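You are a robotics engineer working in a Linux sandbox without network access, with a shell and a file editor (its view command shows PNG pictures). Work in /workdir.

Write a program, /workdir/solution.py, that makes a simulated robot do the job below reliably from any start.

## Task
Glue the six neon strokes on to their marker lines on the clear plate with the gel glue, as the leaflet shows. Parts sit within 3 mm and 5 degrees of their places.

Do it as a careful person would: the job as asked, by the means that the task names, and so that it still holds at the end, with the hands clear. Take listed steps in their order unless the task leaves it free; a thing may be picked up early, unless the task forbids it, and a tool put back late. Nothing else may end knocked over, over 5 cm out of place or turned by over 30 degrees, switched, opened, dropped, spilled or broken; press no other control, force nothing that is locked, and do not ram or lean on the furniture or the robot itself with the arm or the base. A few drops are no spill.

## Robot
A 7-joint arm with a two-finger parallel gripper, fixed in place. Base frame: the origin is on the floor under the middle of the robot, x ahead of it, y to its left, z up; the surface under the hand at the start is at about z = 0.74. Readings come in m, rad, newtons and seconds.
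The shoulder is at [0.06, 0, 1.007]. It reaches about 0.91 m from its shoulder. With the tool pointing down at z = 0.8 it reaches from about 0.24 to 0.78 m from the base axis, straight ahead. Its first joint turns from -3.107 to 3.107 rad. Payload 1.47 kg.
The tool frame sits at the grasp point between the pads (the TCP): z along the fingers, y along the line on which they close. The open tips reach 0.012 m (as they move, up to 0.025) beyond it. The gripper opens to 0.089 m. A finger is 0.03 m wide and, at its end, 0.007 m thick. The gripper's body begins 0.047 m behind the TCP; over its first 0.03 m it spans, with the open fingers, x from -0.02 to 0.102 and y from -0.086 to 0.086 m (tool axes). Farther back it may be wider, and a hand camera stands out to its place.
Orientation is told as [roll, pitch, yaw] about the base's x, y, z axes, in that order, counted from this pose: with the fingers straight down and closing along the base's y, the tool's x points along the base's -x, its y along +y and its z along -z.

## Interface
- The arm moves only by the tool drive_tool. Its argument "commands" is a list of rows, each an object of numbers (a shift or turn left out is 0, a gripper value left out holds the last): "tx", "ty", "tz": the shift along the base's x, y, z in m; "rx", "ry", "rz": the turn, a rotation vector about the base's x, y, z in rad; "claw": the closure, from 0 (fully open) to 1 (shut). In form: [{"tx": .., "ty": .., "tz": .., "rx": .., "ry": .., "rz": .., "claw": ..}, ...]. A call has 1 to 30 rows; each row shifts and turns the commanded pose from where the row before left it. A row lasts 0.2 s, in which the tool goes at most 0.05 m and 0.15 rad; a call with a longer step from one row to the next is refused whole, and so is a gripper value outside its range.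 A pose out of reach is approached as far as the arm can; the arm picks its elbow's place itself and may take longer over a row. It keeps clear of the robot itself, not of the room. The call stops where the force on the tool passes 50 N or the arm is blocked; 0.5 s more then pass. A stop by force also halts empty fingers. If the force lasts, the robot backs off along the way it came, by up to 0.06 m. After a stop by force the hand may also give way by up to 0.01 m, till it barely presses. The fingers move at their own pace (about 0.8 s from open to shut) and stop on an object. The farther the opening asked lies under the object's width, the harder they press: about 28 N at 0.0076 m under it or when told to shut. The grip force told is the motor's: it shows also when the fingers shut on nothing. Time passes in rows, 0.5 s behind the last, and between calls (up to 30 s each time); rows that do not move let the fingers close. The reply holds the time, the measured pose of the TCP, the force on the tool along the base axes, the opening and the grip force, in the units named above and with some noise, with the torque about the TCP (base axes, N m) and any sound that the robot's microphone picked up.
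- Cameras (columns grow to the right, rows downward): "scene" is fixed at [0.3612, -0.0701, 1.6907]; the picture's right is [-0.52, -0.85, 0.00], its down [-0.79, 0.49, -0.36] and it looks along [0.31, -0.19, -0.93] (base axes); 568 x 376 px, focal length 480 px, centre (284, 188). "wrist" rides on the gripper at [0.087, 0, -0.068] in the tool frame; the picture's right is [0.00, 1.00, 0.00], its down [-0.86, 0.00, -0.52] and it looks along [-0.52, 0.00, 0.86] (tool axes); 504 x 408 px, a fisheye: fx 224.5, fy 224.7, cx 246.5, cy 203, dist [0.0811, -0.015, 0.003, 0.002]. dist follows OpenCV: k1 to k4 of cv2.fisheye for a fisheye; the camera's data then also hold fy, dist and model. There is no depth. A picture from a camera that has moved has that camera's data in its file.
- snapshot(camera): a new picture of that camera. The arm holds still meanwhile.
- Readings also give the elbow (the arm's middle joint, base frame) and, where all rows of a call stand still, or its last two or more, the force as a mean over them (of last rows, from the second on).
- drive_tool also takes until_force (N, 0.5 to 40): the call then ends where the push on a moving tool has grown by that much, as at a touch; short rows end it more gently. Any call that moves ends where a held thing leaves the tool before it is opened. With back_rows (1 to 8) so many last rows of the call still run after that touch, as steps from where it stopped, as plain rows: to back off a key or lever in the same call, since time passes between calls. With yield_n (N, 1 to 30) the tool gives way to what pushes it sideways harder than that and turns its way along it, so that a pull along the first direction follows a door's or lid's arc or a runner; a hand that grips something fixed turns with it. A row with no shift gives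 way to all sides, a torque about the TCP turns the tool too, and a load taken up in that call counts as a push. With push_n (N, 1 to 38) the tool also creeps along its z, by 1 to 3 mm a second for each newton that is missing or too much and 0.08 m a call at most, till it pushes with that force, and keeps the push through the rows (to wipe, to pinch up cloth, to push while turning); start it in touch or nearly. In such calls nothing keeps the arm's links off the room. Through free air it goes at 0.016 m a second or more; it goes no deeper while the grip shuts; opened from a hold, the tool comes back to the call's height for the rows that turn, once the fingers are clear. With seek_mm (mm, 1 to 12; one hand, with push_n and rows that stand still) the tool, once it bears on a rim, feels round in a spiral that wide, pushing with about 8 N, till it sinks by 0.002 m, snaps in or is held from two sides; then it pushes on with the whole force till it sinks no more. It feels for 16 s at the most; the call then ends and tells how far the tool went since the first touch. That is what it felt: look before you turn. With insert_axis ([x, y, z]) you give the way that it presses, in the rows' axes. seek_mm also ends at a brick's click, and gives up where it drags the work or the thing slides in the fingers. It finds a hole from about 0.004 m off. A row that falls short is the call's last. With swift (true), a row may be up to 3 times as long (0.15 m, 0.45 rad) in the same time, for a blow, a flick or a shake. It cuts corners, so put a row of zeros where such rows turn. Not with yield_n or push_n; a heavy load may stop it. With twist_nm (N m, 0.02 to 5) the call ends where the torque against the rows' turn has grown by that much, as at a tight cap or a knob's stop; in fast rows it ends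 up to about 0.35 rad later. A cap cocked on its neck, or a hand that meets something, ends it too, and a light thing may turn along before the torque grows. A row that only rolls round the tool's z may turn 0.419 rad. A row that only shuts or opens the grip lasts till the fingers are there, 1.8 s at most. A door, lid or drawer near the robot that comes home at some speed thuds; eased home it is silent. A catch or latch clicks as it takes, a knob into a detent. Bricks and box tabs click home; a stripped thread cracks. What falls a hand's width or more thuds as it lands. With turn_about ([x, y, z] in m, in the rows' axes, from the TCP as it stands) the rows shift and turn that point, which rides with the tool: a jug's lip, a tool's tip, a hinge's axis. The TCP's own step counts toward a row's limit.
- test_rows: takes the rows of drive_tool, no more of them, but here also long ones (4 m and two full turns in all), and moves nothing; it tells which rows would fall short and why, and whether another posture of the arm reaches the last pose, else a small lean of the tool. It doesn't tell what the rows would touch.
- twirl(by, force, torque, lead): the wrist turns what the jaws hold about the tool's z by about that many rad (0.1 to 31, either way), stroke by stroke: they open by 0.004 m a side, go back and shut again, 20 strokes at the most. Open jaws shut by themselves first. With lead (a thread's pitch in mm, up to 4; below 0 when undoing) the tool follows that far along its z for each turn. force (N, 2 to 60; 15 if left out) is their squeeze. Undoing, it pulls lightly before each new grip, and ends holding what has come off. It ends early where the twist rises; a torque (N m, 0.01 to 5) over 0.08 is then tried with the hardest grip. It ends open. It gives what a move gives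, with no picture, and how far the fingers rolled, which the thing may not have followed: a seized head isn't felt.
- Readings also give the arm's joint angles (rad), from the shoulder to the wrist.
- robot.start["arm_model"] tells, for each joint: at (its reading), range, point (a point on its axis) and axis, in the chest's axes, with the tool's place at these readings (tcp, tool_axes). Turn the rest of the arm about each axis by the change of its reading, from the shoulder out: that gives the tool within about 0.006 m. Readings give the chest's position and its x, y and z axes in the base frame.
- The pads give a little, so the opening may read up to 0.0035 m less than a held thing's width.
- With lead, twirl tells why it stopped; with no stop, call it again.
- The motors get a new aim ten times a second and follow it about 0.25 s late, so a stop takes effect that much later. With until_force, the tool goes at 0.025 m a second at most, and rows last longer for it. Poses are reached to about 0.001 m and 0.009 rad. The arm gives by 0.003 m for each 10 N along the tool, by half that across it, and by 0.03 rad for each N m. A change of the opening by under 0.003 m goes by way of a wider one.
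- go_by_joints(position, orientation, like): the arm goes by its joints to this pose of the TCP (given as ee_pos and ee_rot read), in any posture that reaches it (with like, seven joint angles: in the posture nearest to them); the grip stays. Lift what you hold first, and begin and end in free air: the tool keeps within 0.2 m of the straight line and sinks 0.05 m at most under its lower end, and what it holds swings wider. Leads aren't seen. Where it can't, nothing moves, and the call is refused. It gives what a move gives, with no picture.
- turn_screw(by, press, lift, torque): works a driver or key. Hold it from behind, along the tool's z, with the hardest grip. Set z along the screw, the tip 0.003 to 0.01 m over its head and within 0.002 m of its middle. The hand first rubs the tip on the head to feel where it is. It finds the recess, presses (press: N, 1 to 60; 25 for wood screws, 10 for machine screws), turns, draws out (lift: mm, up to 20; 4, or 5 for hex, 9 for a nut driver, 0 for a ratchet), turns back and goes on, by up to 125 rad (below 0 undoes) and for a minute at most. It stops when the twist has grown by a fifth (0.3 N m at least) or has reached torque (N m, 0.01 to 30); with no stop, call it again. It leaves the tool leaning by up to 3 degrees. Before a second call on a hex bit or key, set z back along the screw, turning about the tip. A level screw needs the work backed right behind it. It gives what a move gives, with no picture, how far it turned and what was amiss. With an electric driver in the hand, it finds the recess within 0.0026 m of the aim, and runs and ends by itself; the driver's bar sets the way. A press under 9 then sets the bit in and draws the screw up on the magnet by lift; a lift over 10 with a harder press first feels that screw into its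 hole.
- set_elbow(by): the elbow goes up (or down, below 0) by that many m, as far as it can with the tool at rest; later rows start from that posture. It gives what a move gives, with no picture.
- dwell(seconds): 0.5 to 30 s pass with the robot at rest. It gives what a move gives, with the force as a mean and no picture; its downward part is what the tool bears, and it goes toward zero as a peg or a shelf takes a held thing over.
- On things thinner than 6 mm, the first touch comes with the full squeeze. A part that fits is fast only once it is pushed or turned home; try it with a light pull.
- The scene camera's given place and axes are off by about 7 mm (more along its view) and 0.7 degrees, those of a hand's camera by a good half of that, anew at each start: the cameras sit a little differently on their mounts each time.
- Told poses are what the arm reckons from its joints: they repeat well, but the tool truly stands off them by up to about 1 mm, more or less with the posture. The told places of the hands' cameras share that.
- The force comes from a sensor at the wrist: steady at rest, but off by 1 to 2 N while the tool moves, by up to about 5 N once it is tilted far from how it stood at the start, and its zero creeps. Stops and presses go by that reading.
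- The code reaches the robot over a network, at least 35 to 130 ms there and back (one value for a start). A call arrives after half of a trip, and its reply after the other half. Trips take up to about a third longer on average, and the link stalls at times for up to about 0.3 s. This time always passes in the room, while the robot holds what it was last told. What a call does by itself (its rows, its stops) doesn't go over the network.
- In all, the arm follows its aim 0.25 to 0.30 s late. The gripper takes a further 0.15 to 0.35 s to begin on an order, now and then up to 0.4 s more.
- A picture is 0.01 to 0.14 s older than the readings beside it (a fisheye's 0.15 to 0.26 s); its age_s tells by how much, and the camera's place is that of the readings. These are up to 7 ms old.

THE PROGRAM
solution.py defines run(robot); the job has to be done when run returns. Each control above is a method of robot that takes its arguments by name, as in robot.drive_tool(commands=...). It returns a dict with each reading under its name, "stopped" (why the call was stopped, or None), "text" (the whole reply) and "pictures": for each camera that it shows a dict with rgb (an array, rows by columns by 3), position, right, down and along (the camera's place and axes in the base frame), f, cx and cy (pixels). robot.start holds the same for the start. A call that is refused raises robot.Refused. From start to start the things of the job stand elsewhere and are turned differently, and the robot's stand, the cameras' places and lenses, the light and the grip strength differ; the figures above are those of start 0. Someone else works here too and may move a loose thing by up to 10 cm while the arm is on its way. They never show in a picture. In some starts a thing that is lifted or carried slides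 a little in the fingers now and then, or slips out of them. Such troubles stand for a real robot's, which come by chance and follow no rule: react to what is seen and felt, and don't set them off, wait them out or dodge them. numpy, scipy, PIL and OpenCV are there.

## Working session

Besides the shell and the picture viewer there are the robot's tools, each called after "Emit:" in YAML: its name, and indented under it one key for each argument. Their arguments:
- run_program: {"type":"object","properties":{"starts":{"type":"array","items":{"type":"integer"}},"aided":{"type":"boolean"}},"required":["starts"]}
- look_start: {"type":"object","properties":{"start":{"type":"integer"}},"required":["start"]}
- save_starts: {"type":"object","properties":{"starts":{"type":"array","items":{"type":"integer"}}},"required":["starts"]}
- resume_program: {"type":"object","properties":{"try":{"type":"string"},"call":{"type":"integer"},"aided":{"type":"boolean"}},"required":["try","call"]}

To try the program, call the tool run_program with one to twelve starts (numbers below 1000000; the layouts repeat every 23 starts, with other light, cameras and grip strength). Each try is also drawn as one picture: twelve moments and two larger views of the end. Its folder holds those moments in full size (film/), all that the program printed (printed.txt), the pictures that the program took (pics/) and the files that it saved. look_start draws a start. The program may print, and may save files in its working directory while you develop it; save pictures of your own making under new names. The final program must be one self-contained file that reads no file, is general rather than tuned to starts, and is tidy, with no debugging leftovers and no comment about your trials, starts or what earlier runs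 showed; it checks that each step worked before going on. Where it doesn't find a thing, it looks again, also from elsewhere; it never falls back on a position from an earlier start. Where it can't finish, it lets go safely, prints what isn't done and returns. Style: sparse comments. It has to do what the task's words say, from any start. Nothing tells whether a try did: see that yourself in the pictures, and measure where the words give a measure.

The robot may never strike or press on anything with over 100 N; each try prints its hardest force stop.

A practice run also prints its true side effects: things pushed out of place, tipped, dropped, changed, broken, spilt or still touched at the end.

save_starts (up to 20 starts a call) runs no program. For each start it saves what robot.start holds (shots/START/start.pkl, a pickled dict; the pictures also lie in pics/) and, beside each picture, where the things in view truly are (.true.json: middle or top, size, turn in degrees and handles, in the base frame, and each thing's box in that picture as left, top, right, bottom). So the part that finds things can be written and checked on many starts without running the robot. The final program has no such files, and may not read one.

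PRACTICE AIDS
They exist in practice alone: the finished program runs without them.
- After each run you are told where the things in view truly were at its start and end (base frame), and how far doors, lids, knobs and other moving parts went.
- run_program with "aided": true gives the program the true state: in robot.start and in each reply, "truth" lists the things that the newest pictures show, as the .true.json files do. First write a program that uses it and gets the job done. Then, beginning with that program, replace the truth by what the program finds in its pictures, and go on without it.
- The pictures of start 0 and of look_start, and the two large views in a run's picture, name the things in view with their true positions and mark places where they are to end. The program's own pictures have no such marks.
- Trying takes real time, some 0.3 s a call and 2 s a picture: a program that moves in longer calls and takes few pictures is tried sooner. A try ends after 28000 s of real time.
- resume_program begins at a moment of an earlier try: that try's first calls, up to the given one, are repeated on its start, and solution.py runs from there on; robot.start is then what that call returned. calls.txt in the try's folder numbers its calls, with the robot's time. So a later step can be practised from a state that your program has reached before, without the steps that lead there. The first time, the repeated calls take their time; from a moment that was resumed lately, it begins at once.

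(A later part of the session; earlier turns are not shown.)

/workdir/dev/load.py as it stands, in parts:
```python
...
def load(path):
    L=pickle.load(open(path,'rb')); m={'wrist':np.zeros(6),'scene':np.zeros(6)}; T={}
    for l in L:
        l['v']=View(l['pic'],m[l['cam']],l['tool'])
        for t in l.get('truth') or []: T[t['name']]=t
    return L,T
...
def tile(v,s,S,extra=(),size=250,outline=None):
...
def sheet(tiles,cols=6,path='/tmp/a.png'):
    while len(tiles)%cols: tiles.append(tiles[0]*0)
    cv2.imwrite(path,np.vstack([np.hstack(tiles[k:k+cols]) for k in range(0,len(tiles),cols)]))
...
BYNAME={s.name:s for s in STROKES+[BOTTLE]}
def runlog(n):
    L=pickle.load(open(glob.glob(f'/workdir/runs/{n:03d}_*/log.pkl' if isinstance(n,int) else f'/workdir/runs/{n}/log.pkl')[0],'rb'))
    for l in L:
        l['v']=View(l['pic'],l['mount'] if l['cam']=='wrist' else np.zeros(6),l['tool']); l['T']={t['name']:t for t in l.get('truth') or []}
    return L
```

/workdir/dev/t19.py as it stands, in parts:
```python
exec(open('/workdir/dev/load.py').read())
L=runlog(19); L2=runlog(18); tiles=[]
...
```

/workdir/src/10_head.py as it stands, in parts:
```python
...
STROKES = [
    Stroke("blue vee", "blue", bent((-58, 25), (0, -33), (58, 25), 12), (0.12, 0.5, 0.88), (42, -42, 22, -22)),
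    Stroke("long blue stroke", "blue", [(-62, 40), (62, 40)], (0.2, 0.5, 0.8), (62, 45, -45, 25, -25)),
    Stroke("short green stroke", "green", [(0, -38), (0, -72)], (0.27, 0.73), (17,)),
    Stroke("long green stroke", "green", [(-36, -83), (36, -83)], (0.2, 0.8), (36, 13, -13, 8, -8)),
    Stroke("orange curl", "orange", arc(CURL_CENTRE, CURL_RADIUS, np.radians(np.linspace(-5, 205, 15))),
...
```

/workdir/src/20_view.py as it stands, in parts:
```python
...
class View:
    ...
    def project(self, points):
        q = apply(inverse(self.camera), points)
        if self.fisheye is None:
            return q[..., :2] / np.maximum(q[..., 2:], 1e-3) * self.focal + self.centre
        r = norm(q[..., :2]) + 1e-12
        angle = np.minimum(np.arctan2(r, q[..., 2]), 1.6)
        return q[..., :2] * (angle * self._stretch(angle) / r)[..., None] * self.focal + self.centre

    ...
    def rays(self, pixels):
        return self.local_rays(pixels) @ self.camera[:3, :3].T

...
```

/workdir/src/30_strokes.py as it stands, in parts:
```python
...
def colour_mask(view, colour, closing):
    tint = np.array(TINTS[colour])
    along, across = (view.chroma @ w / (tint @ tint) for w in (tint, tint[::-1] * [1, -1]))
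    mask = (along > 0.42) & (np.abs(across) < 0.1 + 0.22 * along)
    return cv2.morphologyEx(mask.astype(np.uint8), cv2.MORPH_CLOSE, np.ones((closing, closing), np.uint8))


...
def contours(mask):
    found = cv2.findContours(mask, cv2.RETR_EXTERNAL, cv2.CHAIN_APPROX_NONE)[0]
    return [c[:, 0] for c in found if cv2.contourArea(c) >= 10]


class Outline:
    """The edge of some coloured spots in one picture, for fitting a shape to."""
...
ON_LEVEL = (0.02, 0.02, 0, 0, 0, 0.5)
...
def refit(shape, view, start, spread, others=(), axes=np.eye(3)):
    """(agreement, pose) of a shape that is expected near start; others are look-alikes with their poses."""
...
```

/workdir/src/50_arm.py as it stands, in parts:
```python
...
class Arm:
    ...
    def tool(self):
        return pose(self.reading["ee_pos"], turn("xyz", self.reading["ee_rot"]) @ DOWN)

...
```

Emit:
run_program:
  starts: [2,0,1,5]
  aided: true

```text
start 2: the program ran to its end; ended at 204 s after 162 calls; force stops 0; side effects: cocktail rim is still touched; picture: runs/020_start2/film.png
truly, at the start (base frame, m): blue neon vee middle [0.683, 0.091, 0.748], turned 148.0 degrees; long blue neon stroke middle [0.464, 0.025, 0.748], turned -80.0 degrees; short green neon stroke middle [0.465, -0.401, 0.748], turned -41.0 degrees; long green neon stroke middle [0.713, -0.223, 0.748], turned 76.0 degrees; orange neon curl middle [0.705, -0.02, 0.748], turned 92.0 degrees; pink neon hook middle [0.608, -0.427, 0.748], turned 27.0 degrees; marked clear plate middle [0.57, -0.18, 0.745], turned -90.0 degrees; gel glue bottle middle [0.685, -0.375, 0.8], turned -90.0 degrees
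truly, at the end (base frame, m): blue neon vee middle [0.517, 0.029, 0.782], turned -90.0 degrees; long blue neon stroke middle [0.559, 0.031, 0.79], turned -90.0 degrees; short green neon stroke middle [0.465, -0.401, 0.748], turned -41.0 degrees; long green neon stroke middle [0.713, -0.223, 0.748], turned 76.0 degrees; orange neon curl middle [0.705, -0.02, 0.748], turned 92.0 degrees; pink neon hook middle [0.608, -0.427, 0.748], turned 27.0 degrees; marked clear plate middle [0.521, 0.03, 0.772], turned -89.0 degrees; scrap tray middle [0.645, 0.235, 0.752], turned -90.0 degrees; cocktail sign leaflet middle [0.86, -0.204, 0.873], turned -88.0 degrees; gel glue bottle middle [0.686, -0.376, 0.8], turned -91.0 degrees
the arm did not get there (out of reach); trying again
the arm did not get there (out of reach); trying again
the long blue stroke sits too badly in the fingers; trying again
there is no room to put the long blue stroke down; trying again
not done: there is no room to put the long blue stroke down

start 0: the program ran to its end; ended at 243 s after 185 calls; force stops 0; side effects: cocktail bowl is still touched; picture: runs/020_start0/film.png
truly, at the start (base frame, m): blue neon vee middle [0.751, -0.003, 0.748], turned -22.0 degrees; long blue neon stroke middle [0.555, -0.016, 0.748], turned 54.0 degrees; short green neon stroke middle [0.632, -0.115, 0.748], turned 154.0 degrees; long green neon stroke middle [0.518, -0.435, 0.748], turned 108.0 degrees; orange neon curl middle [0.709, -0.112, 0.748], turned -132.0 degrees; pink neon hook middle [0.55, -0.613, 0.748], turned 150.0 degrees; marked clear plate middle [0.62, -0.28, 0.745], turned -90.0 degrees; gel glue bottle middle [0.735, -0.475, 0.8], turned -90.0 degrees
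truly, at the end (base frame, m): blue neon vee middle [0.617, -0.281, 0.794], turned -91.0 degrees; long blue neon stroke middle [0.555, -0.016, 0.748], turned 54.0 degrees; short green neon stroke middle [0.632, -0.115, 0.748], turned 154.0 degrees; long green neon stroke middle [0.518, -0.435, 0.748], turned 108.0 degrees; orange neon curl middle [0.709, -0.112, 0.748], turned -132.0 degrees; pink neon hook middle [0.55, -0.613, 0.748], turned 150.0 degrees; marked clear plate middle [0.62, -0.28, 0.745], turned -90.0 degrees; gel glue bottle middle [0.735, -0.475, 0.8], turned -91.0 degrees; cocktail sign leaflet middle [0.916, -0.281, 0.873], turned -90.0 degrees; scrap tray middle [0.695, 0.135, 0.752], turned -90.0 degrees; new module middle [0.57, 0.175, 0.749], turned -84.0 degrees
the fingers met something at the blue vee; trying again
the blue vee did not stick; trying again
the blue vee sits too badly in the fingers; trying again
there is no room to put the blue vee down; trying again
not done: there is no room to put the blue vee down

start 1: the program ran to its end; ended at 793 s after 511 calls; force stops 0; side effects: none; picture: runs/020_start1/film.png
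truly, at the start (base frame, m): blue neon vee middle [0.734, 0.098, 0.748], turned 23.0 degrees; long blue neon stroke middle [0.884, -0.039, 0.748], turned -104.0 degrees; short green neon stroke middle [0.557, -0.001, 0.748], turned 132.0 degrees; long green neon stroke middle [0.54, -0.266, 0.748], turned 64.0 degrees; orange neon curl middle [0.706, 0.216, 0.748], turned -75.0 degrees; pink neon hook middle [0.707, -0.296, 0.748], turned -122.0 degrees; marked clear plate middle [0.72, -0.13, 0.745], turned -90.0 degrees; gel glue bottle middle [0.835, -0.325, 0.8], turned -90.0 degrees
truly, at the end (base frame, m): blue neon vee middle [0.718, -0.129, 0.755], turned -90.0 degrees; long blue neon stroke middle [0.675, 0.077, 0.744], turned -89.0 degrees; short green neon stroke middle [0.557, -0.001, 0.748], turned 132.0 degrees; long green neon stroke middle [0.54, -0.266, 0.748], turned 64.0 degrees; orange neon curl middle [0.706, 0.216, 0.748], turned -75.0 degrees; pink neon hook middle [0.707, -0.296, 0.748], turned -122.0 degrees; scrap tray middle [0.795, 0.285, 0.752], turned -90.0 degrees; new module middle [0.67, 0.325, 0.749], turned -84.0 degrees; marked clear plate middle [0.72, -0.13, 0.745], turned -90.0 degrees; cocktail sign leaflet middle [1.019, -0.13, 0.873], turned -90.0 degrees; arrow sign board middle [0.72, 0.515, 0.763], turned -90.0 degrees
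the long blue stroke could not be approached; trying again
the long blue stroke could not be approached; trying again
the long blue stroke could not be approached; trying again
the long blue stroke could not be approached; trying again
not done: the long blue stroke could not be approached

start 5: the program ran to its end; ended at 121 s after 85 calls; force stops 0; side effects: gel glue is still touched; picture: runs/020_start5/film.png
truly, at the start (base frame, m): blue neon vee middle [0.626, 0.016, 0.748], turned 84.0 degrees; long blue neon stroke middle [0.37, -0.082, 0.748], turned -3.0 degrees; short green neon stroke middle [0.425, -0.178, 0.748], turned -116.0 degrees; long green neon stroke middle [0.708, -0.503, 0.748], turned -8.0 degrees; orange neon curl middle [0.701, 0.046, 0.748], turned -98.0 degrees; pink neon hook middle [0.416, -0.393, 0.748], turned 85.0 degrees; new module middle [0.57, 0.275, 0.749], turned -84.0 degrees; arrow sign board middle [0.62, 0.465, 0.763], turned -90.0 degrees; scrap tray middle [0.695, 0.235, 0.752], turned -90.0 degrees
truly, at the end (base frame, m): blue neon vee middle [0.626, 0.016, 0.748], turned 84.0 degrees; long blue neon stroke middle [0.37, -0.082, 0.748], turned -3.0 degrees; long green neon stroke middle [0.708, -0.503, 0.748], turned -8.0 degrees; orange neon curl middle [0.701, 0.046, 0.748], turned -98.0 degrees; pink neon hook middle [0.416, -0.393, 0.748], turned 85.0 degrees; gel glue bottle middle [0.746, -0.384, 0.845], turned -104.0 degrees; cocktail sign leaflet middle [0.893, -0.289, 0.873], turned -95.0 degrees; marked clear plate middle [0.62, -0.18, 0.745], turned -90.0 degrees; green neon reel middle [0.895, -0.625, 0.758], turned -84.0 degrees
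the arm did not get there (out of reach); trying again
the arm did not get there (out of reach); trying again
the arm did not get there (out of reach); trying again
the arm did not get there (out of reach); trying again
not done: the arm did not get there (out of reach)
```

```bash
cd /workdir/runs; tail -n +22 020_start2/out.txt | cut -c1-330; echo; tail -n +14 020_start0/out.txt | cut -c1-330
```

```text
 104.3 p17 stands 0.94 [ 1.1  0.9 -0.3] err [ 0.6  0.4 -1.5] -0 tilt 0
 104.3 p17 plate 71 [-0.1  0.1  0.1]
 104.3 p17 off 1.4 0.5 TRUE [ 1. -1.  0.] 0.0 tilt 0
 124.5 p17 pull 2.14
 128.6 p17 ==== long blue stroke
 133.1 p18 over long blue stroke 0.99 [3.8 1.  0.1] err [-0.7 -0.1 -1.5] -0 tilt 0 cost 0.0
 137.0 p19 holder 0.93 [-0.1  1.2] err [ 0.8  1.7 -1. ] tilt 0
 141.4 p19 gripped [-0.  -0.5 -0.3  0.1  0.   0. ] [-0.4, 0.6, 0.7]
 145.2 p20 hold glue bottle 0.95 px 6.2 [ 5.8  0.6 -2.8  0.  -7.6 -0. ] 0.0257 old err [-1.   1.2 -0.7] tilt 0 new err [-2.2  2.5  0. ] tilt 0
 145.2 p20 plate 94 [-0.5  0.1 -0.2]
 148.0 p20 dot [0.6 0.3 0.4] [0.0, 0.6, 0.4]
 150.8 p20 dot [-0.1 -0.4  0.2] [-0.1, 0.6, 0.8]
 153.6 p20 dot [-0.2  1.1  0.2] [-0.5, 0.5, 1.1]
 155.2 p21 hold glue bottle 0.94 px 4.5 [ 4.1  0.4 -2.  -0.  -5.5  0.1] 0.0257 old err [-0.5  1.1 -1.6] tilt 1 new err [-1.2  2.1 -1.1] tilt 1
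 155.2 p21 dots seen 3 of 3
 158.2 p22 hold glue bottle 0.93 px 6.0 [ 6.7  0.9 -3.1  0.1 -8.1 -0.1] 0.0257 old err [-0.9  1.1 -1.3] tilt 0 new err [-1.9  3.4 -0.7] tilt 0
 163.6 p22 returned [-0.3 -0.1 -0.1] [-0.6, 0.4, 1.1]
 169.6 p23 over long blue stroke 0.99 [-0.  -0.1 -0.1] err [-0.8 -0.1 -1.5] -0 tilt 0 cost 0.0
 175.4 p23 took [0.2 0.4 0.1 0.2 0.  0.2] [-0.2, 0.2, 0.4]
 178.8 p24 hold long blue stroke 0.98 px 3.6 [ 1.3  1.2  1.4  0.2 -2.6 -0.1] 0.0081 old err [-0.5 -0.6 -2.3] -0 tilt 0 new err [ 0.6 -0.3 -3.6] 0 tilt 0
 178.8 p24 plate 59 [0.  0.4 0.1]
 178.8 p24 glue age 32.3
 182.3 p24 down [ 0.2  0.1  0.5 -0.2  0.  -0.3] [0.0, 0.3, 0.1]
 183.7 p25 stands 0.96 [ 1.1  0.7 -0.4] err [-0.  -1.  -2.5] -0 tilt 0
 183.7 p25 plate 40 [-0.  -0.5  0. ]
 183.7 p25 off 1.6 0.4 TRUE [1. 0. 1.] 0.0 tilt 0
 188.8 p25 down [ 0.3  0.3  3.2  0.1  0.1 -0.2] [1.7, -2.1, -0.6]
 190.0 p26 stands 0.96 [ 0.2  0.8 -0.2] err [ 0.6 -1.1 -4.5] -0 tilt 1
 190.0 p26 plate 20 [ 1.3 -0.6  0.5]
 190.0 p26 off 1.6 0.7 TRUE [1. 1. 1.] 0.0 tilt 1
 194.7 p26 TROUBLE the arm did not get there (out of reach) | bow: [0.246, -0.0969, 1.2191] joints allow a turn about the tool's z of: [5.585, -1.745] chest position: [0.0002, 0.0001, 1.0071] chest axes: [[1.0, 0.0, -0.0002], [0.0, 1.0, 0.0], [0.0002, 0.0, 1.0]]
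 198.7 p28 TROUBLE the arm did not get there (out of reach) | 1.386] elbow: [0.2008, -0.0251, 1.268] joints allow a turn about the tool's z of: [4.712, -2.269] chest position: [-0.0, 0.0001, 1.0071] chest axes: [[1.0, 0.0, 0.0], [0.0, 1.0, 0.0], [0.0, 0.0, 1.0]]
 201.2 p31 hold long blue stroke 0.91 px 15.2 [  5.   -0.2 -10.3   0.1  -4.   -0.2] 0.0087 old err [ 0.8 -1.1 -3. ] 0 tilt 10 new err [0.5 2.1 7.5] 1 tilt 10
 201.2 p31 TROUBLE the long blue stroke sits too badly in the fingers | .382] elbow: [0.2038, -0.0249, 1.2658] joints allow a turn about the tool's z of: [4.712, -2.269] chest position: [-0.0, 0.0001, 1.0071] chest axes: [[1.0, 0.0, 0.0], [0.0, 1.0, 0.0], [0.0, 0.0, 1.0]]
 202.5 p33 TROUBLE there is no room to put the long blue stroke down | int angles: [-0.311, 0.344, 0.387, 2.107, -0.188, 0.726, -1.382] elbow: [0.2038, -0.0249, 1.2658] chest position: [-0.0, 0.0001, 1.0071] chest axes: [[1.0, 0.0, 0.0], [0.0, 1.0, 0.0], [0.0, 0.0, 1.0]]
 203.9 p35 TROUBLE there is no room to put the long blue stroke down | int angles: [-0.311, 0.344, 0.386, 2.107, -0.188, 0.726, -1.382] elbow: [0.2038, -0.0249, 1.2658] chest position: [-0.0, 0.0001, 1.0071] chest axes: [[1.0, 0.0, 0.0], [0.0, 1.0, 0.0], [0.0, 0.0, 1.0]]

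  82.1 p14 hold glue bottle 0.98 px 6.0 [ 4.4 -1.  -8.1  0.  -4.8 -0. ] 0.026 old err [ 0.1 -0.5 -1.1] tilt 0 new err [-3.8  3.1  3.2] tilt 0
  85.0 p14 returned [-0.  -0.4  0.3] [1.0, -0.1, 3.0]
  91.0 p15 over blue vee 0.98 [-0.5  1.1  0.2] err [-1.  -0.5 -0.5] 0 tilt 0 cost 0.0
  95.7 p15 TROUBLE the fingers met something at the blue vee | -1.84] elbow: [0.3109, -0.031, 1.1639] joints allow a turn about the tool's z of: [5.411, -1.396] chest position: [-0.0, 0.0001, 1.0072] chest axes: [[1.0, 0.0, 0.0], [0.0, 1.0, 0.0], [0.0, 0.0, 1.0]]
  99.1 p18 over blue vee 0.03 [-0.1 -0.1 -0.8] err [65.9 -2.5 -0.5] -7 tilt 0 cost 0.0
 100.7 p19 over blue vee 0.99 [0.3 0.6 0.1] err [-0.  -1.2 -0.5] 0 tilt 0 cost 0.0
 105.2 p20 holder 0.92 [-1.2 -1.1] err [-0.4 -1.5 -0. ] tilt 0
 110.4 p20 gripped [-0.8  0.2  0.1  0.2 -0.2  0.4] [1.4, -0.3, 0.6]
 114.1 p21 hold glue bottle 0.97 px 4.8 [ 5.6 -0.9 -8.7 -0.1 -5.   0.3] 0.026 old err [ 0.4 -0.7 -0.7] tilt 0 new err [-4.9  2.8  3.4] tilt 0
 114.1 p21 plate 108 [-0.6  0.7  0.1]
 117.3 p21 dot [ 1.3 -0.8 -0.4] [1.3, -0.5, 0.8]
 120.7 p21 dot [ 0.4  0.2 -0.2] [1.2, -0.6, 1.0]
 124.2 p21 dot [-0.7 -0.5 -0.5] [1.5, -0.3, 0.7]
 126.0 p22 hold glue bottle 0.99 px 4.7 [ 4.8 -1.2 -7.9  0.  -4.1 -0. ] 0.026 old err [ 1.5 -0.2 -1.3] tilt 0 new err [-3.6  3.   2.6] tilt 0
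 126.0 p22 dots seen 3 of 3
 128.5 p23 hold glue bottle 0.98 px 5.4 [ 4.9 -0.6 -8.5  0.  -4.9 -0.1] 0.026 old err [ 0.3 -0.9 -1.1] tilt 0 new err [-3.7  3.4  3.3] tilt 0
 133.0 p23 returned [ 0.3 -0.5 -0.3] [1.4, -0.4, 2.6]
 139.4 p24 over blue vee 0.98 [0.3 0.2 0.1] err [ 0.3 -1.  -0.5] 0 tilt 0 cost 0.0
 143.8 p24 took [ 0.9 -0.1  0.4  0.2  0.   0.3] [0.4, 0.2, 0.6]
 148.0 p25 hold blue vee 0.92 px 8.3 [  4.3  -0.1   9.4   0.3 -14.5   0.5] 0.0079 old err [ 0.1 -0.8 -0.3] -0 tilt 0 new err [-0.7 -0.9 -4.4] 0 tilt 0
 148.0 p25 plate 89 [ 0.5 -0.3  0.1]
 148.0 p25 glue age 32.3
 151.9 p25 down [ 0.2 -0.1  1.7 -0.3 -0.1 -0.2] [0.1, 0.0, 0.4]
 153.5 p26 stands 0.91 [-0.8  0.7  0.4] err [-1.4 -1.  -0.5] 0 tilt 0
 153.5 p26 plate 77 [-0.3 -0.2  0. ]
 153.5 p26 off 1.1 0.4 TRUE [2. 1. 0.] 0.0 tilt 0
 173.9 p26 pull 0.27
 175.0 p26 TROUBLE the blue vee did not stick | -1.419] elbow: [0.2251, -0.118, 1.225] joints allow a turn about the tool's z of: [4.887, -2.269] chest position: [-0.0, 0.0001, 1.0072] chest axes: [[1.0, 0.0, 0.0], [0.0, 1.0, 0.0], [0.0, 0.0, 1.0]]
 178.5 p29 hold blue vee 0.97 px 2.8 [  3.6   0.1   7.6   0.1 -10.8   0.3] 0.0076 old err [-0.8 -0.2 -0.4] -0 tilt 0 new err [-1.1 -0.4 -4.2] 0 tilt 0
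 183.1 p29 down [-0.4  0.  -0.3 -0.1  0.2 -0.1] [0.1, 0.3, 0.1]
 184.3 p30 stands 0.95 [ 0.3  0.2 -0.1] err [-0.7 -0.8 -0.5] -0 tilt 0
 187.1 p31 over blue vee 0.99 [-0.1 -0.4 -0.3] err [-1.1 -0.8 -0.5] -0 tilt 0 cost 0.0
 191.7 p32 holder 0.91 [-0.9 -1.4] err [-0.1 -1.8 -0. ] tilt 0
 196.9 p32 gripped [-0.9  0.2 -0.4 -0.3 -0.1  0.1] [2.8, 1.2, 0.4]
 201.2 p33 hold glue bottle 0.98 px 6.5 [ 8.5 -1.2 -9.8 -0.2 -9.1  0.5] 0.0256 old err [ 0.9 -1.3 -1.1] tilt 1 new err [-5.   2.3  2.6] tilt 1
 201.2 p33 plate 114 [ 0.5  0.1 -0.1]
 204.5 p33 dot [-0.5  0.2 -0.6] [1.4, -0.4, 0.7]
 208.1 p33 dot [ 1.  -0.  -0.4] [1.3, -0.5, 0.7]
 211.7 p33 dot [-0.4 -0.4 -0.5] [1.3, -0.3, 0.8]
 213.6 p34 hold glue bottle 0.98 px 3.1 [ 4.  -0.8 -7.4 -0.  -1.9  0.1] 0.0256 old err [ 1.5 -0.9 -1. ] tilt 2 new err [-3.5  2.9  2.9] tilt 2
 213.6 p34 dots seen 3 of 3
 215.9 p35 hold glue bottle 0.98 px 3.5 [ 5.2 -0.8 -8.2 -0.1 -3.8  0.2] 0.0256 old err [ 1.1 -1.7 -0.6] tilt 1 new err [-3.4  3.   3.2] tilt 1
 218.8 p35 returned [-0.1 -1.2 -0.1] [1.1, -0.3, 3.0]
 231.4 p36 over blue vee 1.0 [-1.   1.4  0.2] err [ 0.4  0.2 -0.5] -0 tilt 0 cost 0.0
 236.7 p36 took [-0.3  0.  -0.   0.2 -0.1  0.3] [0.5, 0.0, 0.4]
 239.8 p37 hold blue vee 0.92 px 14.2 [ 3.2  0.4 -4.8  0.7 -8.   0.6] 0.0079 old err [0.6 0.2 0.3] 1 tilt 0 new err [0.2 0.3 3. ] 0 tilt 0
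 239.8 p37 plate 71 [-0.7  0.4  0.1]
 239.8 p37 glue age 36.9
 239.8 p37 TROUBLE the blue vee sits too badly in the fingers | 1.803] elbow: [0.2709, -0.0568, 1.209] joints allow a turn about the tool's z of: [1.571, -5.411] chest position: [-0.0, 0.0001, 1.0072] chest axes: [[1.0, 0.0, 0.0], [0.0, 1.0, 0.0], [0.0, 0.0, 1.0]]
 241.4 p39 TROUBLE there is no room to put the blue vee down | 8 joint angles: [-0.192, 0.651, -0.291, 1.6, 0.222, 0.918, 1.803] elbow: [0.271, -0.0561, 1.2092] chest position: [-0.0, 0.0001, 1.0072] chest axes: [[1.0, 0.0, 0.0], [0.0, 1.0, 0.0], [0.0, 0.0, 1.0]]
 242.8 p41 TROUBLE there is no room to put the blue vee down | 9 joint angles: [-0.192, 0.651, -0.291, 1.6, 0.222, 0.918, 1.803] elbow: [0.271, -0.0561, 1.2092] chest position: [-0.0, 0.0001, 1.0072] chest axes: [[1.0, 0.0, 0.0], [0.0, 1.0, 0.0], [0.0, 0.0, 1.0]]
```

```bash
cd /workdir/runs; head -50 020_start1/out.txt | cut -c1-230; echo; cat 020_start5/out.txt | cut -c1-330
```

```text
  40.1 p9 level 0.7461 fit 0.7461 [-0.27 -0.04  0.4 ]
  41.6 p9 survey [ 719.8 -129.2  746.1   -0.    -0.   -90. ] found 6 leaflets [[911.8, -117.2, 0.0], [911.8, 462.8, -1.0]] mount [-0.72  0.58  5.63 -2.93 -0.83 -0.78]
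  41.6 p9 ==== blue vee
  56.4 p10 over blue vee 1.0 [-1.4  0.2  0.2] err [-0.9 -0.  -0.9] -0 tilt 0 cost 0.0
  64.8 p11 holder 0.97 [1.9 0.2] err [ 1.3  0.7 -0.4] tilt 0
  70.2 p11 gripped [-0.4  0.1 -0.7 -0.1  0.1  0.3] [-0.3, -0.3, -0.4]
  74.2 p12 hold glue bottle 0.97 px 4.1 [ 3.9  1.6 -6.5  0.3 -4.1 -0.8] 0.0255 old err [ 1.1  0.1 -0.6] tilt 0 new err [-3.6  0.5  2. ] tilt 0
  74.2 p12 plate 69 [-0.3  0.8 -0. ]
  77.3 p12 dot [-0.2 -0.   0.1] [-0.3, 0.4, 0.0]
  80.5 p12 dot [-0.9  0.7 -0.3] [0.1, 0.1, 0.3]
  83.8 p12 dot [-0.2 -0.6 -0.1] [0.4, 0.3, 0.4]
  85.7 p13 hold glue bottle 0.97 px 3.4 [ 3.8  1.  -6.2  0.  -3.7 -0.1] 0.0255 old err [ 1.1  0.5 -1.2] tilt 0 new err [-3.6  0.9  1.2] tilt 0
  85.7 p13 dots seen 3 of 3
  88.2 p14 hold glue bottle 0.97 px 5.1 [ 4.6  1.7 -7.6  0.1 -5.  -0.5] 0.0255 old err [ 0.3 -0.3 -1.9] tilt 0 new err [-4.8  1.6  1.1] tilt 0
  92.7 p14 returned [0.2 0.3 0. ] [0.0, 0.1, 0.8]
 108.3 p15 over blue vee 0.95 [ 1.3 -0.9 -0. ] err [ 0.7 -0.3 -0.9] -0 tilt 0 cost 0.0
 113.7 p15 took [ 0.1 -0.5  0.2 -0.2  0.1 -0.1] [0.4, -0.2, 0.5]
 118.9 p16 hold blue vee 0.92 px 4.3 [ 1.  -0.5  4.5  0.  -5.9 -0.5] 0.0081 old err [-0.6 -0.8 -0.2] -0 tilt 0 new err [-1.5 -1.2 -2.7] 0 tilt 0
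 118.9 p16 plate 80 [ 0.3 -0.6  0.1]
 118.9 p16 glue age 43.3
 123.7 p16 down [ 0.6  0.2  0.8  0.3  0.3 -0.1] [0.5, 0.3, 0.2]
 125.2 p17 stands 0.76 [ 0.1 -0.6 -0.2] err [-0.7 -0.4 -0.9] -0 tilt 0
 125.2 p17 plate 63 [0.1 0.3 0. ]
 125.2 p17 off 0.9 0.2 TRUE [0. 1. 0.] 0.0 tilt 0
 145.7 p17 pull 2.47
 148.8 p17 ==== long blue stroke
 153.8 p18 over long blue stroke 0.98 [ 1.5 -0.2  0. ] err [ 0.5  0.5 -0.9] 0 tilt 0 cost 3.0
 160.0 p18 took [-0.   0.7 -0.1 -0.1  0.5  0.2] [-0.3, -0.1, 0.2]
 163.4 p19 hold long blue stroke 0.97 px 5.7 [ 0.5  0.  -7.   1.   7.3 -0.7] 0.0089 old err [0.4 0.4 2.5] -0 tilt 24 new err [0.  3.7 9.7] 1 tilt 24
 166.8 p19 down [ 0.4  0.2  3.9  0.1  0.3 -0.1] [0.4, 0.1, 1.3]
 168.3 p20 stands 0.02 [ 3.2 -0.3  0.7] err [-0.2 -2.   3.1] -0 tilt 90
 170.8 p21 over long blue stroke 0.02 [ 0.8  0.1 -0.1] err [-0.1 -2.8  3.1] -0 tilt 90 cost 0.25
 202.4 p27 over long blue stroke 0.02 [ 4.7  0.9 -0.1] err [-0.5 -2.8  3.1] -0 tilt 90 cost 0.25
 233.8 p33 over long blue stroke 0.02 [ 4.2  1.8 -0.1] err [-0.6 -2.6  3.1] -0 tilt 90 cost 0.25
 265.3 p39 over long blue stroke 0.02 [ 4.   1.5 -0.1] err [-0.5 -2.6  3.1] -0 tilt 90 cost 0.25
 265.3 p39 TROUBLE the long blue stroke could not be approached | 9, -1.129] elbow: [0.2902, -0.048, 1.189] joints allow a turn about the tool's z of: [4.887, -2.094] chest position: [0.0, -0.0, 1.0069] chest axes: [[1.0, 0.0, 0.0
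 302.3 p47 over long blue stroke 0.02 [3.9 1.2 0. ] err [-0.6 -2.2  3.1] -0 tilt 90 cost 0.25
 333.6 p53 over long blue stroke 0.01 [ 4.2  1.3 -0.2] err [-0.6 -2.7  3.1] -0 tilt 90 cost 0.25
 364.9 p59 over long blue stroke 0.02 [ 5.1  2.2 -0. ] err [-0.8 -2.9  3.1] -0 tilt 90 cost 0.25
 396.0 p65 over long blue stroke 0.01 [ 4.1  1.4 -0. ] err [-0.5 -2.7  3.1] -0 tilt 90 cost 0.25
 396.0 p65 TROUBLE the long blue stroke could not be approached | , -1.08] elbow: [0.2929, -0.0641, 1.1811] joints allow a turn about the tool's z of: [4.887, -2.094] chest position: [0.0, -0.0, 1.0069] chest axes: [[1.0, 0.0, 0.0
 433.4 p73 over long blue stroke 0.02 [ 4.6  1.5 -0.1] err [-0.6 -2.8  3.1] -0 tilt 90 cost 0.25
 464.7 p79 over long blue stroke 0.01 [ 3.7  1.9 -0. ] err [-0.8 -2.   3.1] -0 tilt 90 cost 0.25
 495.9 p85 over long blue stroke 0.01 [ 4.6  1.7 -0. ] err [-0.5 -2.7  3.1] -0 tilt 90 cost 0.25
 527.3 p91 over long blue stroke 0.02 [ 4.2  1.5 -0. ] err [-0.7 -2.5  3.1] -0 tilt 90 cost 0.25
 527.3 p91 TROUBLE the long blue stroke could not be approached |  -1.066] elbow: [0.2949, -0.0649, 1.1782] joints allow a turn about the tool's z of: [4.887, -2.094] chest position: [0.0, -0.0, 1.0069] chest axes: [[1.0, 0.0, 0.0
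 565.0 p99 over long blue stroke 0.01 [ 3.9  1.  -0. ] err [-0.8 -2.5  3.1] -0 tilt 90 cost 0.25
 596.4 p105 over long blue stroke 0.02 [ 4.8  1.3 -0.1] err [-0.7 -3.3  3.1] -0 tilt 90 cost 0.25
 627.7 p111 over long blue stroke 0.02 [3.8 0.7 0.1] err [-0.7 -2.6  3.1] -0 tilt 90 cost 0.25
 660.6 p117 over long blue stroke 0.02 [ 3.4  1.2 -0. ] err [-1.  -1.8  3.1] -0 tilt 90 cost 0.25

  44.9 p9 level 0.7464 fit 0.7462 [-0.23  0.08  0.17]
  46.3 p9 survey [ 619.4 -179.8  746.4    0.     0.   -90. ] found 6 leaflets [[791.4, -247.8, -4.0], [811.4, 324.2, -3.0]] mount [ 2.13  2.69 -0.74 -6.86  1.72 -3.25]
  46.3 p9 ==== blue vee
  58.5 p10 over blue vee 1.0 [0.2 1.5 0.1] err [-1.2  0.4 -0.6] -0 tilt 0 cost 0.0
  63.2 p11 holder 0.92 [0.4 0.8] err [-0.9  1.3 -0.1] tilt 0
  67.7 p11 gripped [-0.4 -0.4 -0.3 -0.4  0.1 -0.2] [-0.3, 0.3, 0.3]
  71.6 p12 hold glue bottle 0.9 px 7.7 [ 5.9 -0.4 -3.4  0.2 -8.5 -0.2] 0.0255 old err [-1.   1.1 -0.3] tilt 0 new err [-2.5  1.3  0.9] tilt 0
  71.6 p12 plate 135 [ 0.9  0.2 -0.1]
  74.7 p12 dot [ 0.2 -0.8  1.3] [-0.2, 0.5, -0.1]
  77.8 p12 dot [0.4 0.8 1.4] [0.0, -0.2, 0.4]
  81.0 p12 dot [ 0.3 -0.1  1.1] [-0.3, 0.4, 0.4]
  82.8 p13 hold glue bottle 0.95 px 1.2 [-1.8  0.7  1.5  0.1  1.4 -0.1] 0.0255 old err [-3.3  0.7  0.6] tilt 8 new err [-1.8  0.4 -0.2] tilt 8
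  82.8 p13 dots seen 1 of 3
  82.8 p13 cannot follow [-0.677, 0.379, 0.407, 1.922, -0.356, 0.651, -2.578]
  89.7 p13 TROUBLE the arm did not get there (out of reach) | hed; short by 0.005 m and 0.0 rad) joints allow a turn about the tool's z of: [5.934, -0.175] chest position: [-0.0001, -0.0001, 1.0069] chest axes: [[1.0, 0.0, 0.0], [0.0, 1.0, 0.0], [0.0, 0.0, 1.0]]
  91.2 p15 cannot follow [-0.464, 1.196, -0.096, 0.461, 0.019, 1.243, -2.822]
  97.9 p15 TROUBLE the arm did not get there (out of reach) | hed; short by 0.005 m and 0.0 rad) joints allow a turn about the tool's z of: [5.934, -0.175] chest position: [-0.0001, -0.0001, 1.0069] chest axes: [[1.0, 0.0, 0.0], [0.0, 1.0, 0.0], [0.0, 0.0, 1.0]]
  99.3 p17 cannot follow [-0.459, 1.192, -0.115, 0.466, 0.035, 1.244, -2.829]
 106.5 p17 TROUBLE the arm did not get there (out of reach) | hed; short by 0.006 m and 0.0 rad) joints allow a turn about the tool's z of: [5.934, -0.175] chest position: [-0.0001, -0.0001, 1.0069] chest axes: [[1.0, 0.0, 0.0], [0.0, 1.0, 0.0], [0.0, 0.0, 1.0]]
 107.9 p19 cannot follow [-0.464, 1.237, -0.12, 0.38, 0.042, 1.29, -2.824]
 115.2 p20 hold glue bottle 0.85 px 5.4 [ 1.9 -0.4  4.8 -0.2 -1.2  0.2] 0.0255 old err [-2.9  2.4  6.5] tilt 8 new err [-3.   2.1  1.3] tilt 8
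 116.5 p20 TROUBLE the arm did not get there (out of reach) | 159, -0.1311, 1.0828] joints allow a turn about the tool's z of: [6.109, -0.349] chest position: [-0.0005, 0.0001, 1.0069] chest axes: [[1.0, 0.0, 0.0004], [0.0, 1.0, -0.0002], [-0.0004, 0.0002, 1.0]]
 120.0 p22 TROUBLE the arm did not get there (out of reach) | 82] elbow: [0.319, -0.1351, 1.064] joints allow a turn about the tool's z of: [5.934, -0.175] chest position: [-0.0001, -0.0001, 1.0069] chest axes: [[1.0, 0.0, 0.0], [0.0, 1.0, 0.0], [0.0, 0.0, 1.0]]
```

```bash
cd /workdir; head -16 runs/020_start0/out.txt | cut -c1-200; cat > dev/pv.py <<'E'
exec(open('/workdir/dev/load.py').read())
import sys
# pv.py run cols scale idx... [crop=l,t,r,b]
L=runlog(sys.argv[1]); cols=int(sys.argv[2]); sc=float(sys.argv[3]); crop=None; tiles=[]
for a in sys.argv[4:]:
    if a.startswith('crop='): crop=list(map(int,a[5:].split(',')))
for a in sys.argv[4:]:
    if a.startswith('crop='): continue
    l=L[int(a)]; im=np.asarray(l['pic']['rgb'])[...,::-1]
    if l['cam']=='wrist':
        im=im[::-1,::-1]
    else: im=cv2.resize(im,(504,408))
    if crop: im=im[crop[1]:crop[3],crop[0]:crop[2]]
    im=cv2.resize(np.ascontiguousarray(im),None,fx=sc,fy=sc,interpolation=cv2.INTER_CUBIC); cv2.putText(im,f"{a} {l['time']:.0f}s",(4,16),0,.55,(0,0,255),1); tiles.append(im)
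sheet(tiles,cols)
E
python3 dev/pv.py 020_start0 4 1.2 13 15 16 21 22 25 29 34 crop=90,60,414,408
```

```text
  39.3 p9 level 0.7465 fit 0.7465 [-0.19 -0.04  0.35]
  40.8 p9 survey [ 619.7 -280.6  746.5   -0.    -0.   -90. ] found 6 leaflets [[807.7, -280.6, 0.0], [823.7, 239.4, -8.0]] mount [ 1.32  0.97  5.86  2.46 -3.35  5.31]
  40.8 p9 ==== blue vee
  55.0 p10 over blue vee 0.98 [-2.  -1.2 -0.2] err [-0.9 -1.7 -0.5] 0 tilt 0 cost 0.0
  58.9 p11 holder 0.92 [0.5 3.2] err [ 0.8 -0.4 -0. ] tilt 0
  64.2 p11 gripped [ 0.1  0.7 -0.1  0.2 -0.2  0.3] [1.2, -0.4, 0.3]
  68.0 p12 hold glue bottle 0.97 px 4.3 [ 5.2 -1.5 -7.7 -0.1 -4.2  0.2] 0.026 old err [ 0.9  0.3 -0.6] tilt 0 new err [-4.7  3.   2.9] tilt 0
  68.0 p12 plate 120 [ 0.3 -0.1 -0.1]
  71.0 p12 dot [ 0.2 -0.  -0.2] [1.1, -0.3, 0.4]
  74.5 p12 dot [-0.5 -0.4 -0.2] [1.3, -0.5, 0.8]
  77.9 p12 dot [ 0.6 -0.4 -0.2] [1.1, -0.7, 1.2]
  79.7 p13 hold glue bottle 0.96 px 4.6 [ 5.1 -1.  -7.7  0.1 -4.7 -0.2] 0.026 old err [ 1.  -0.6 -0.2] tilt 1 new err [-3.8  2.6  3.4] tilt 1
  79.7 p13 dots seen 3 of 3
  82.1 p14 hold glue bottle 0.98 px 6.0 [ 4.4 -1.  -8.1  0.  -4.8 -0. ] 0.026 old err [ 0.1 -0.5 -1.1] tilt 0 new err [-3.8  3.1  3.2] tilt 0
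  85.0 p14 returned [-0.  -0.4  0.3] [1.0, -0.1, 3.0]
  91.0 p15 over blue vee 0.98 [-0.5  1.1  0.2] err [-1.  -0.5 -0.5] 0 tilt 0 cost 0.0
```

View /tmp/a.png

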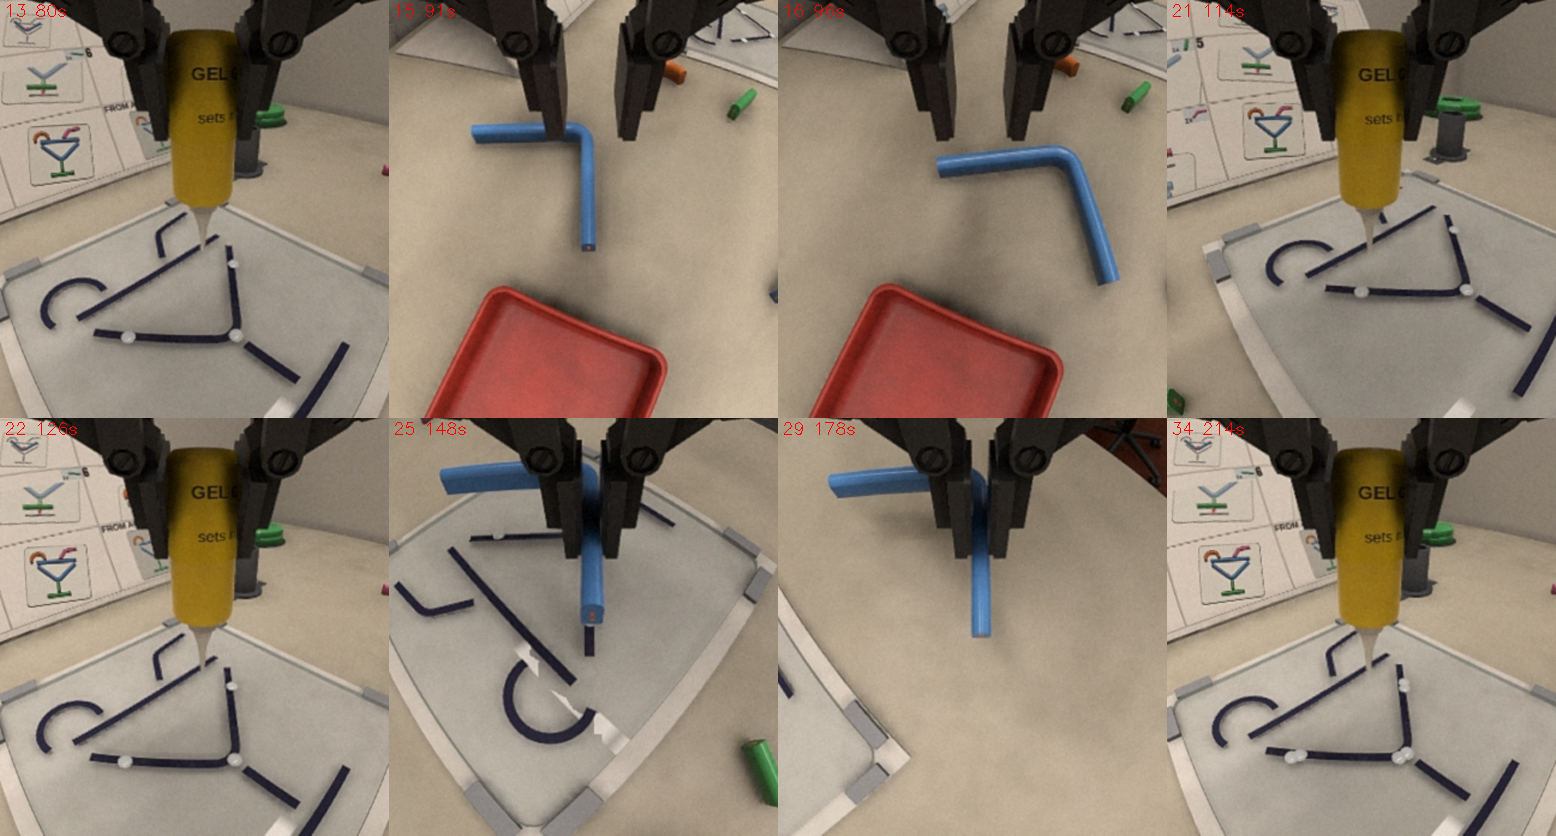

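```bash
cd /workdir; cat > dev/t20.py <<'E'
exec(open('/workdir/dev/load.py').read())
tiles=[]
for r,k in (('020_start0',25),('020_start0',37),('020_start1',16),('019_start2',16),('020_start0',24),('020_start2',24)):
    l=runlog(r)[k]; v=l['v']
    if l['held']: s=BYNAME[l['held']]; S=v.tool@l['in_hand']
    else: s=STROKES[0]; S=refit(s,v,l['strokes'][s.name],ON_LEVEL)[1]
    m=colour_mask(v,s.colour,7)
    o=Outline(v,m,contours(m)); px=v.project(o.origin+o.rays[~o.doubtful])
    tiles.append(tile(v,s,S,size=520,outline=px))
sheet(tiles,3)
E
python3 dev/t20.py
```

```text
(no output)
```

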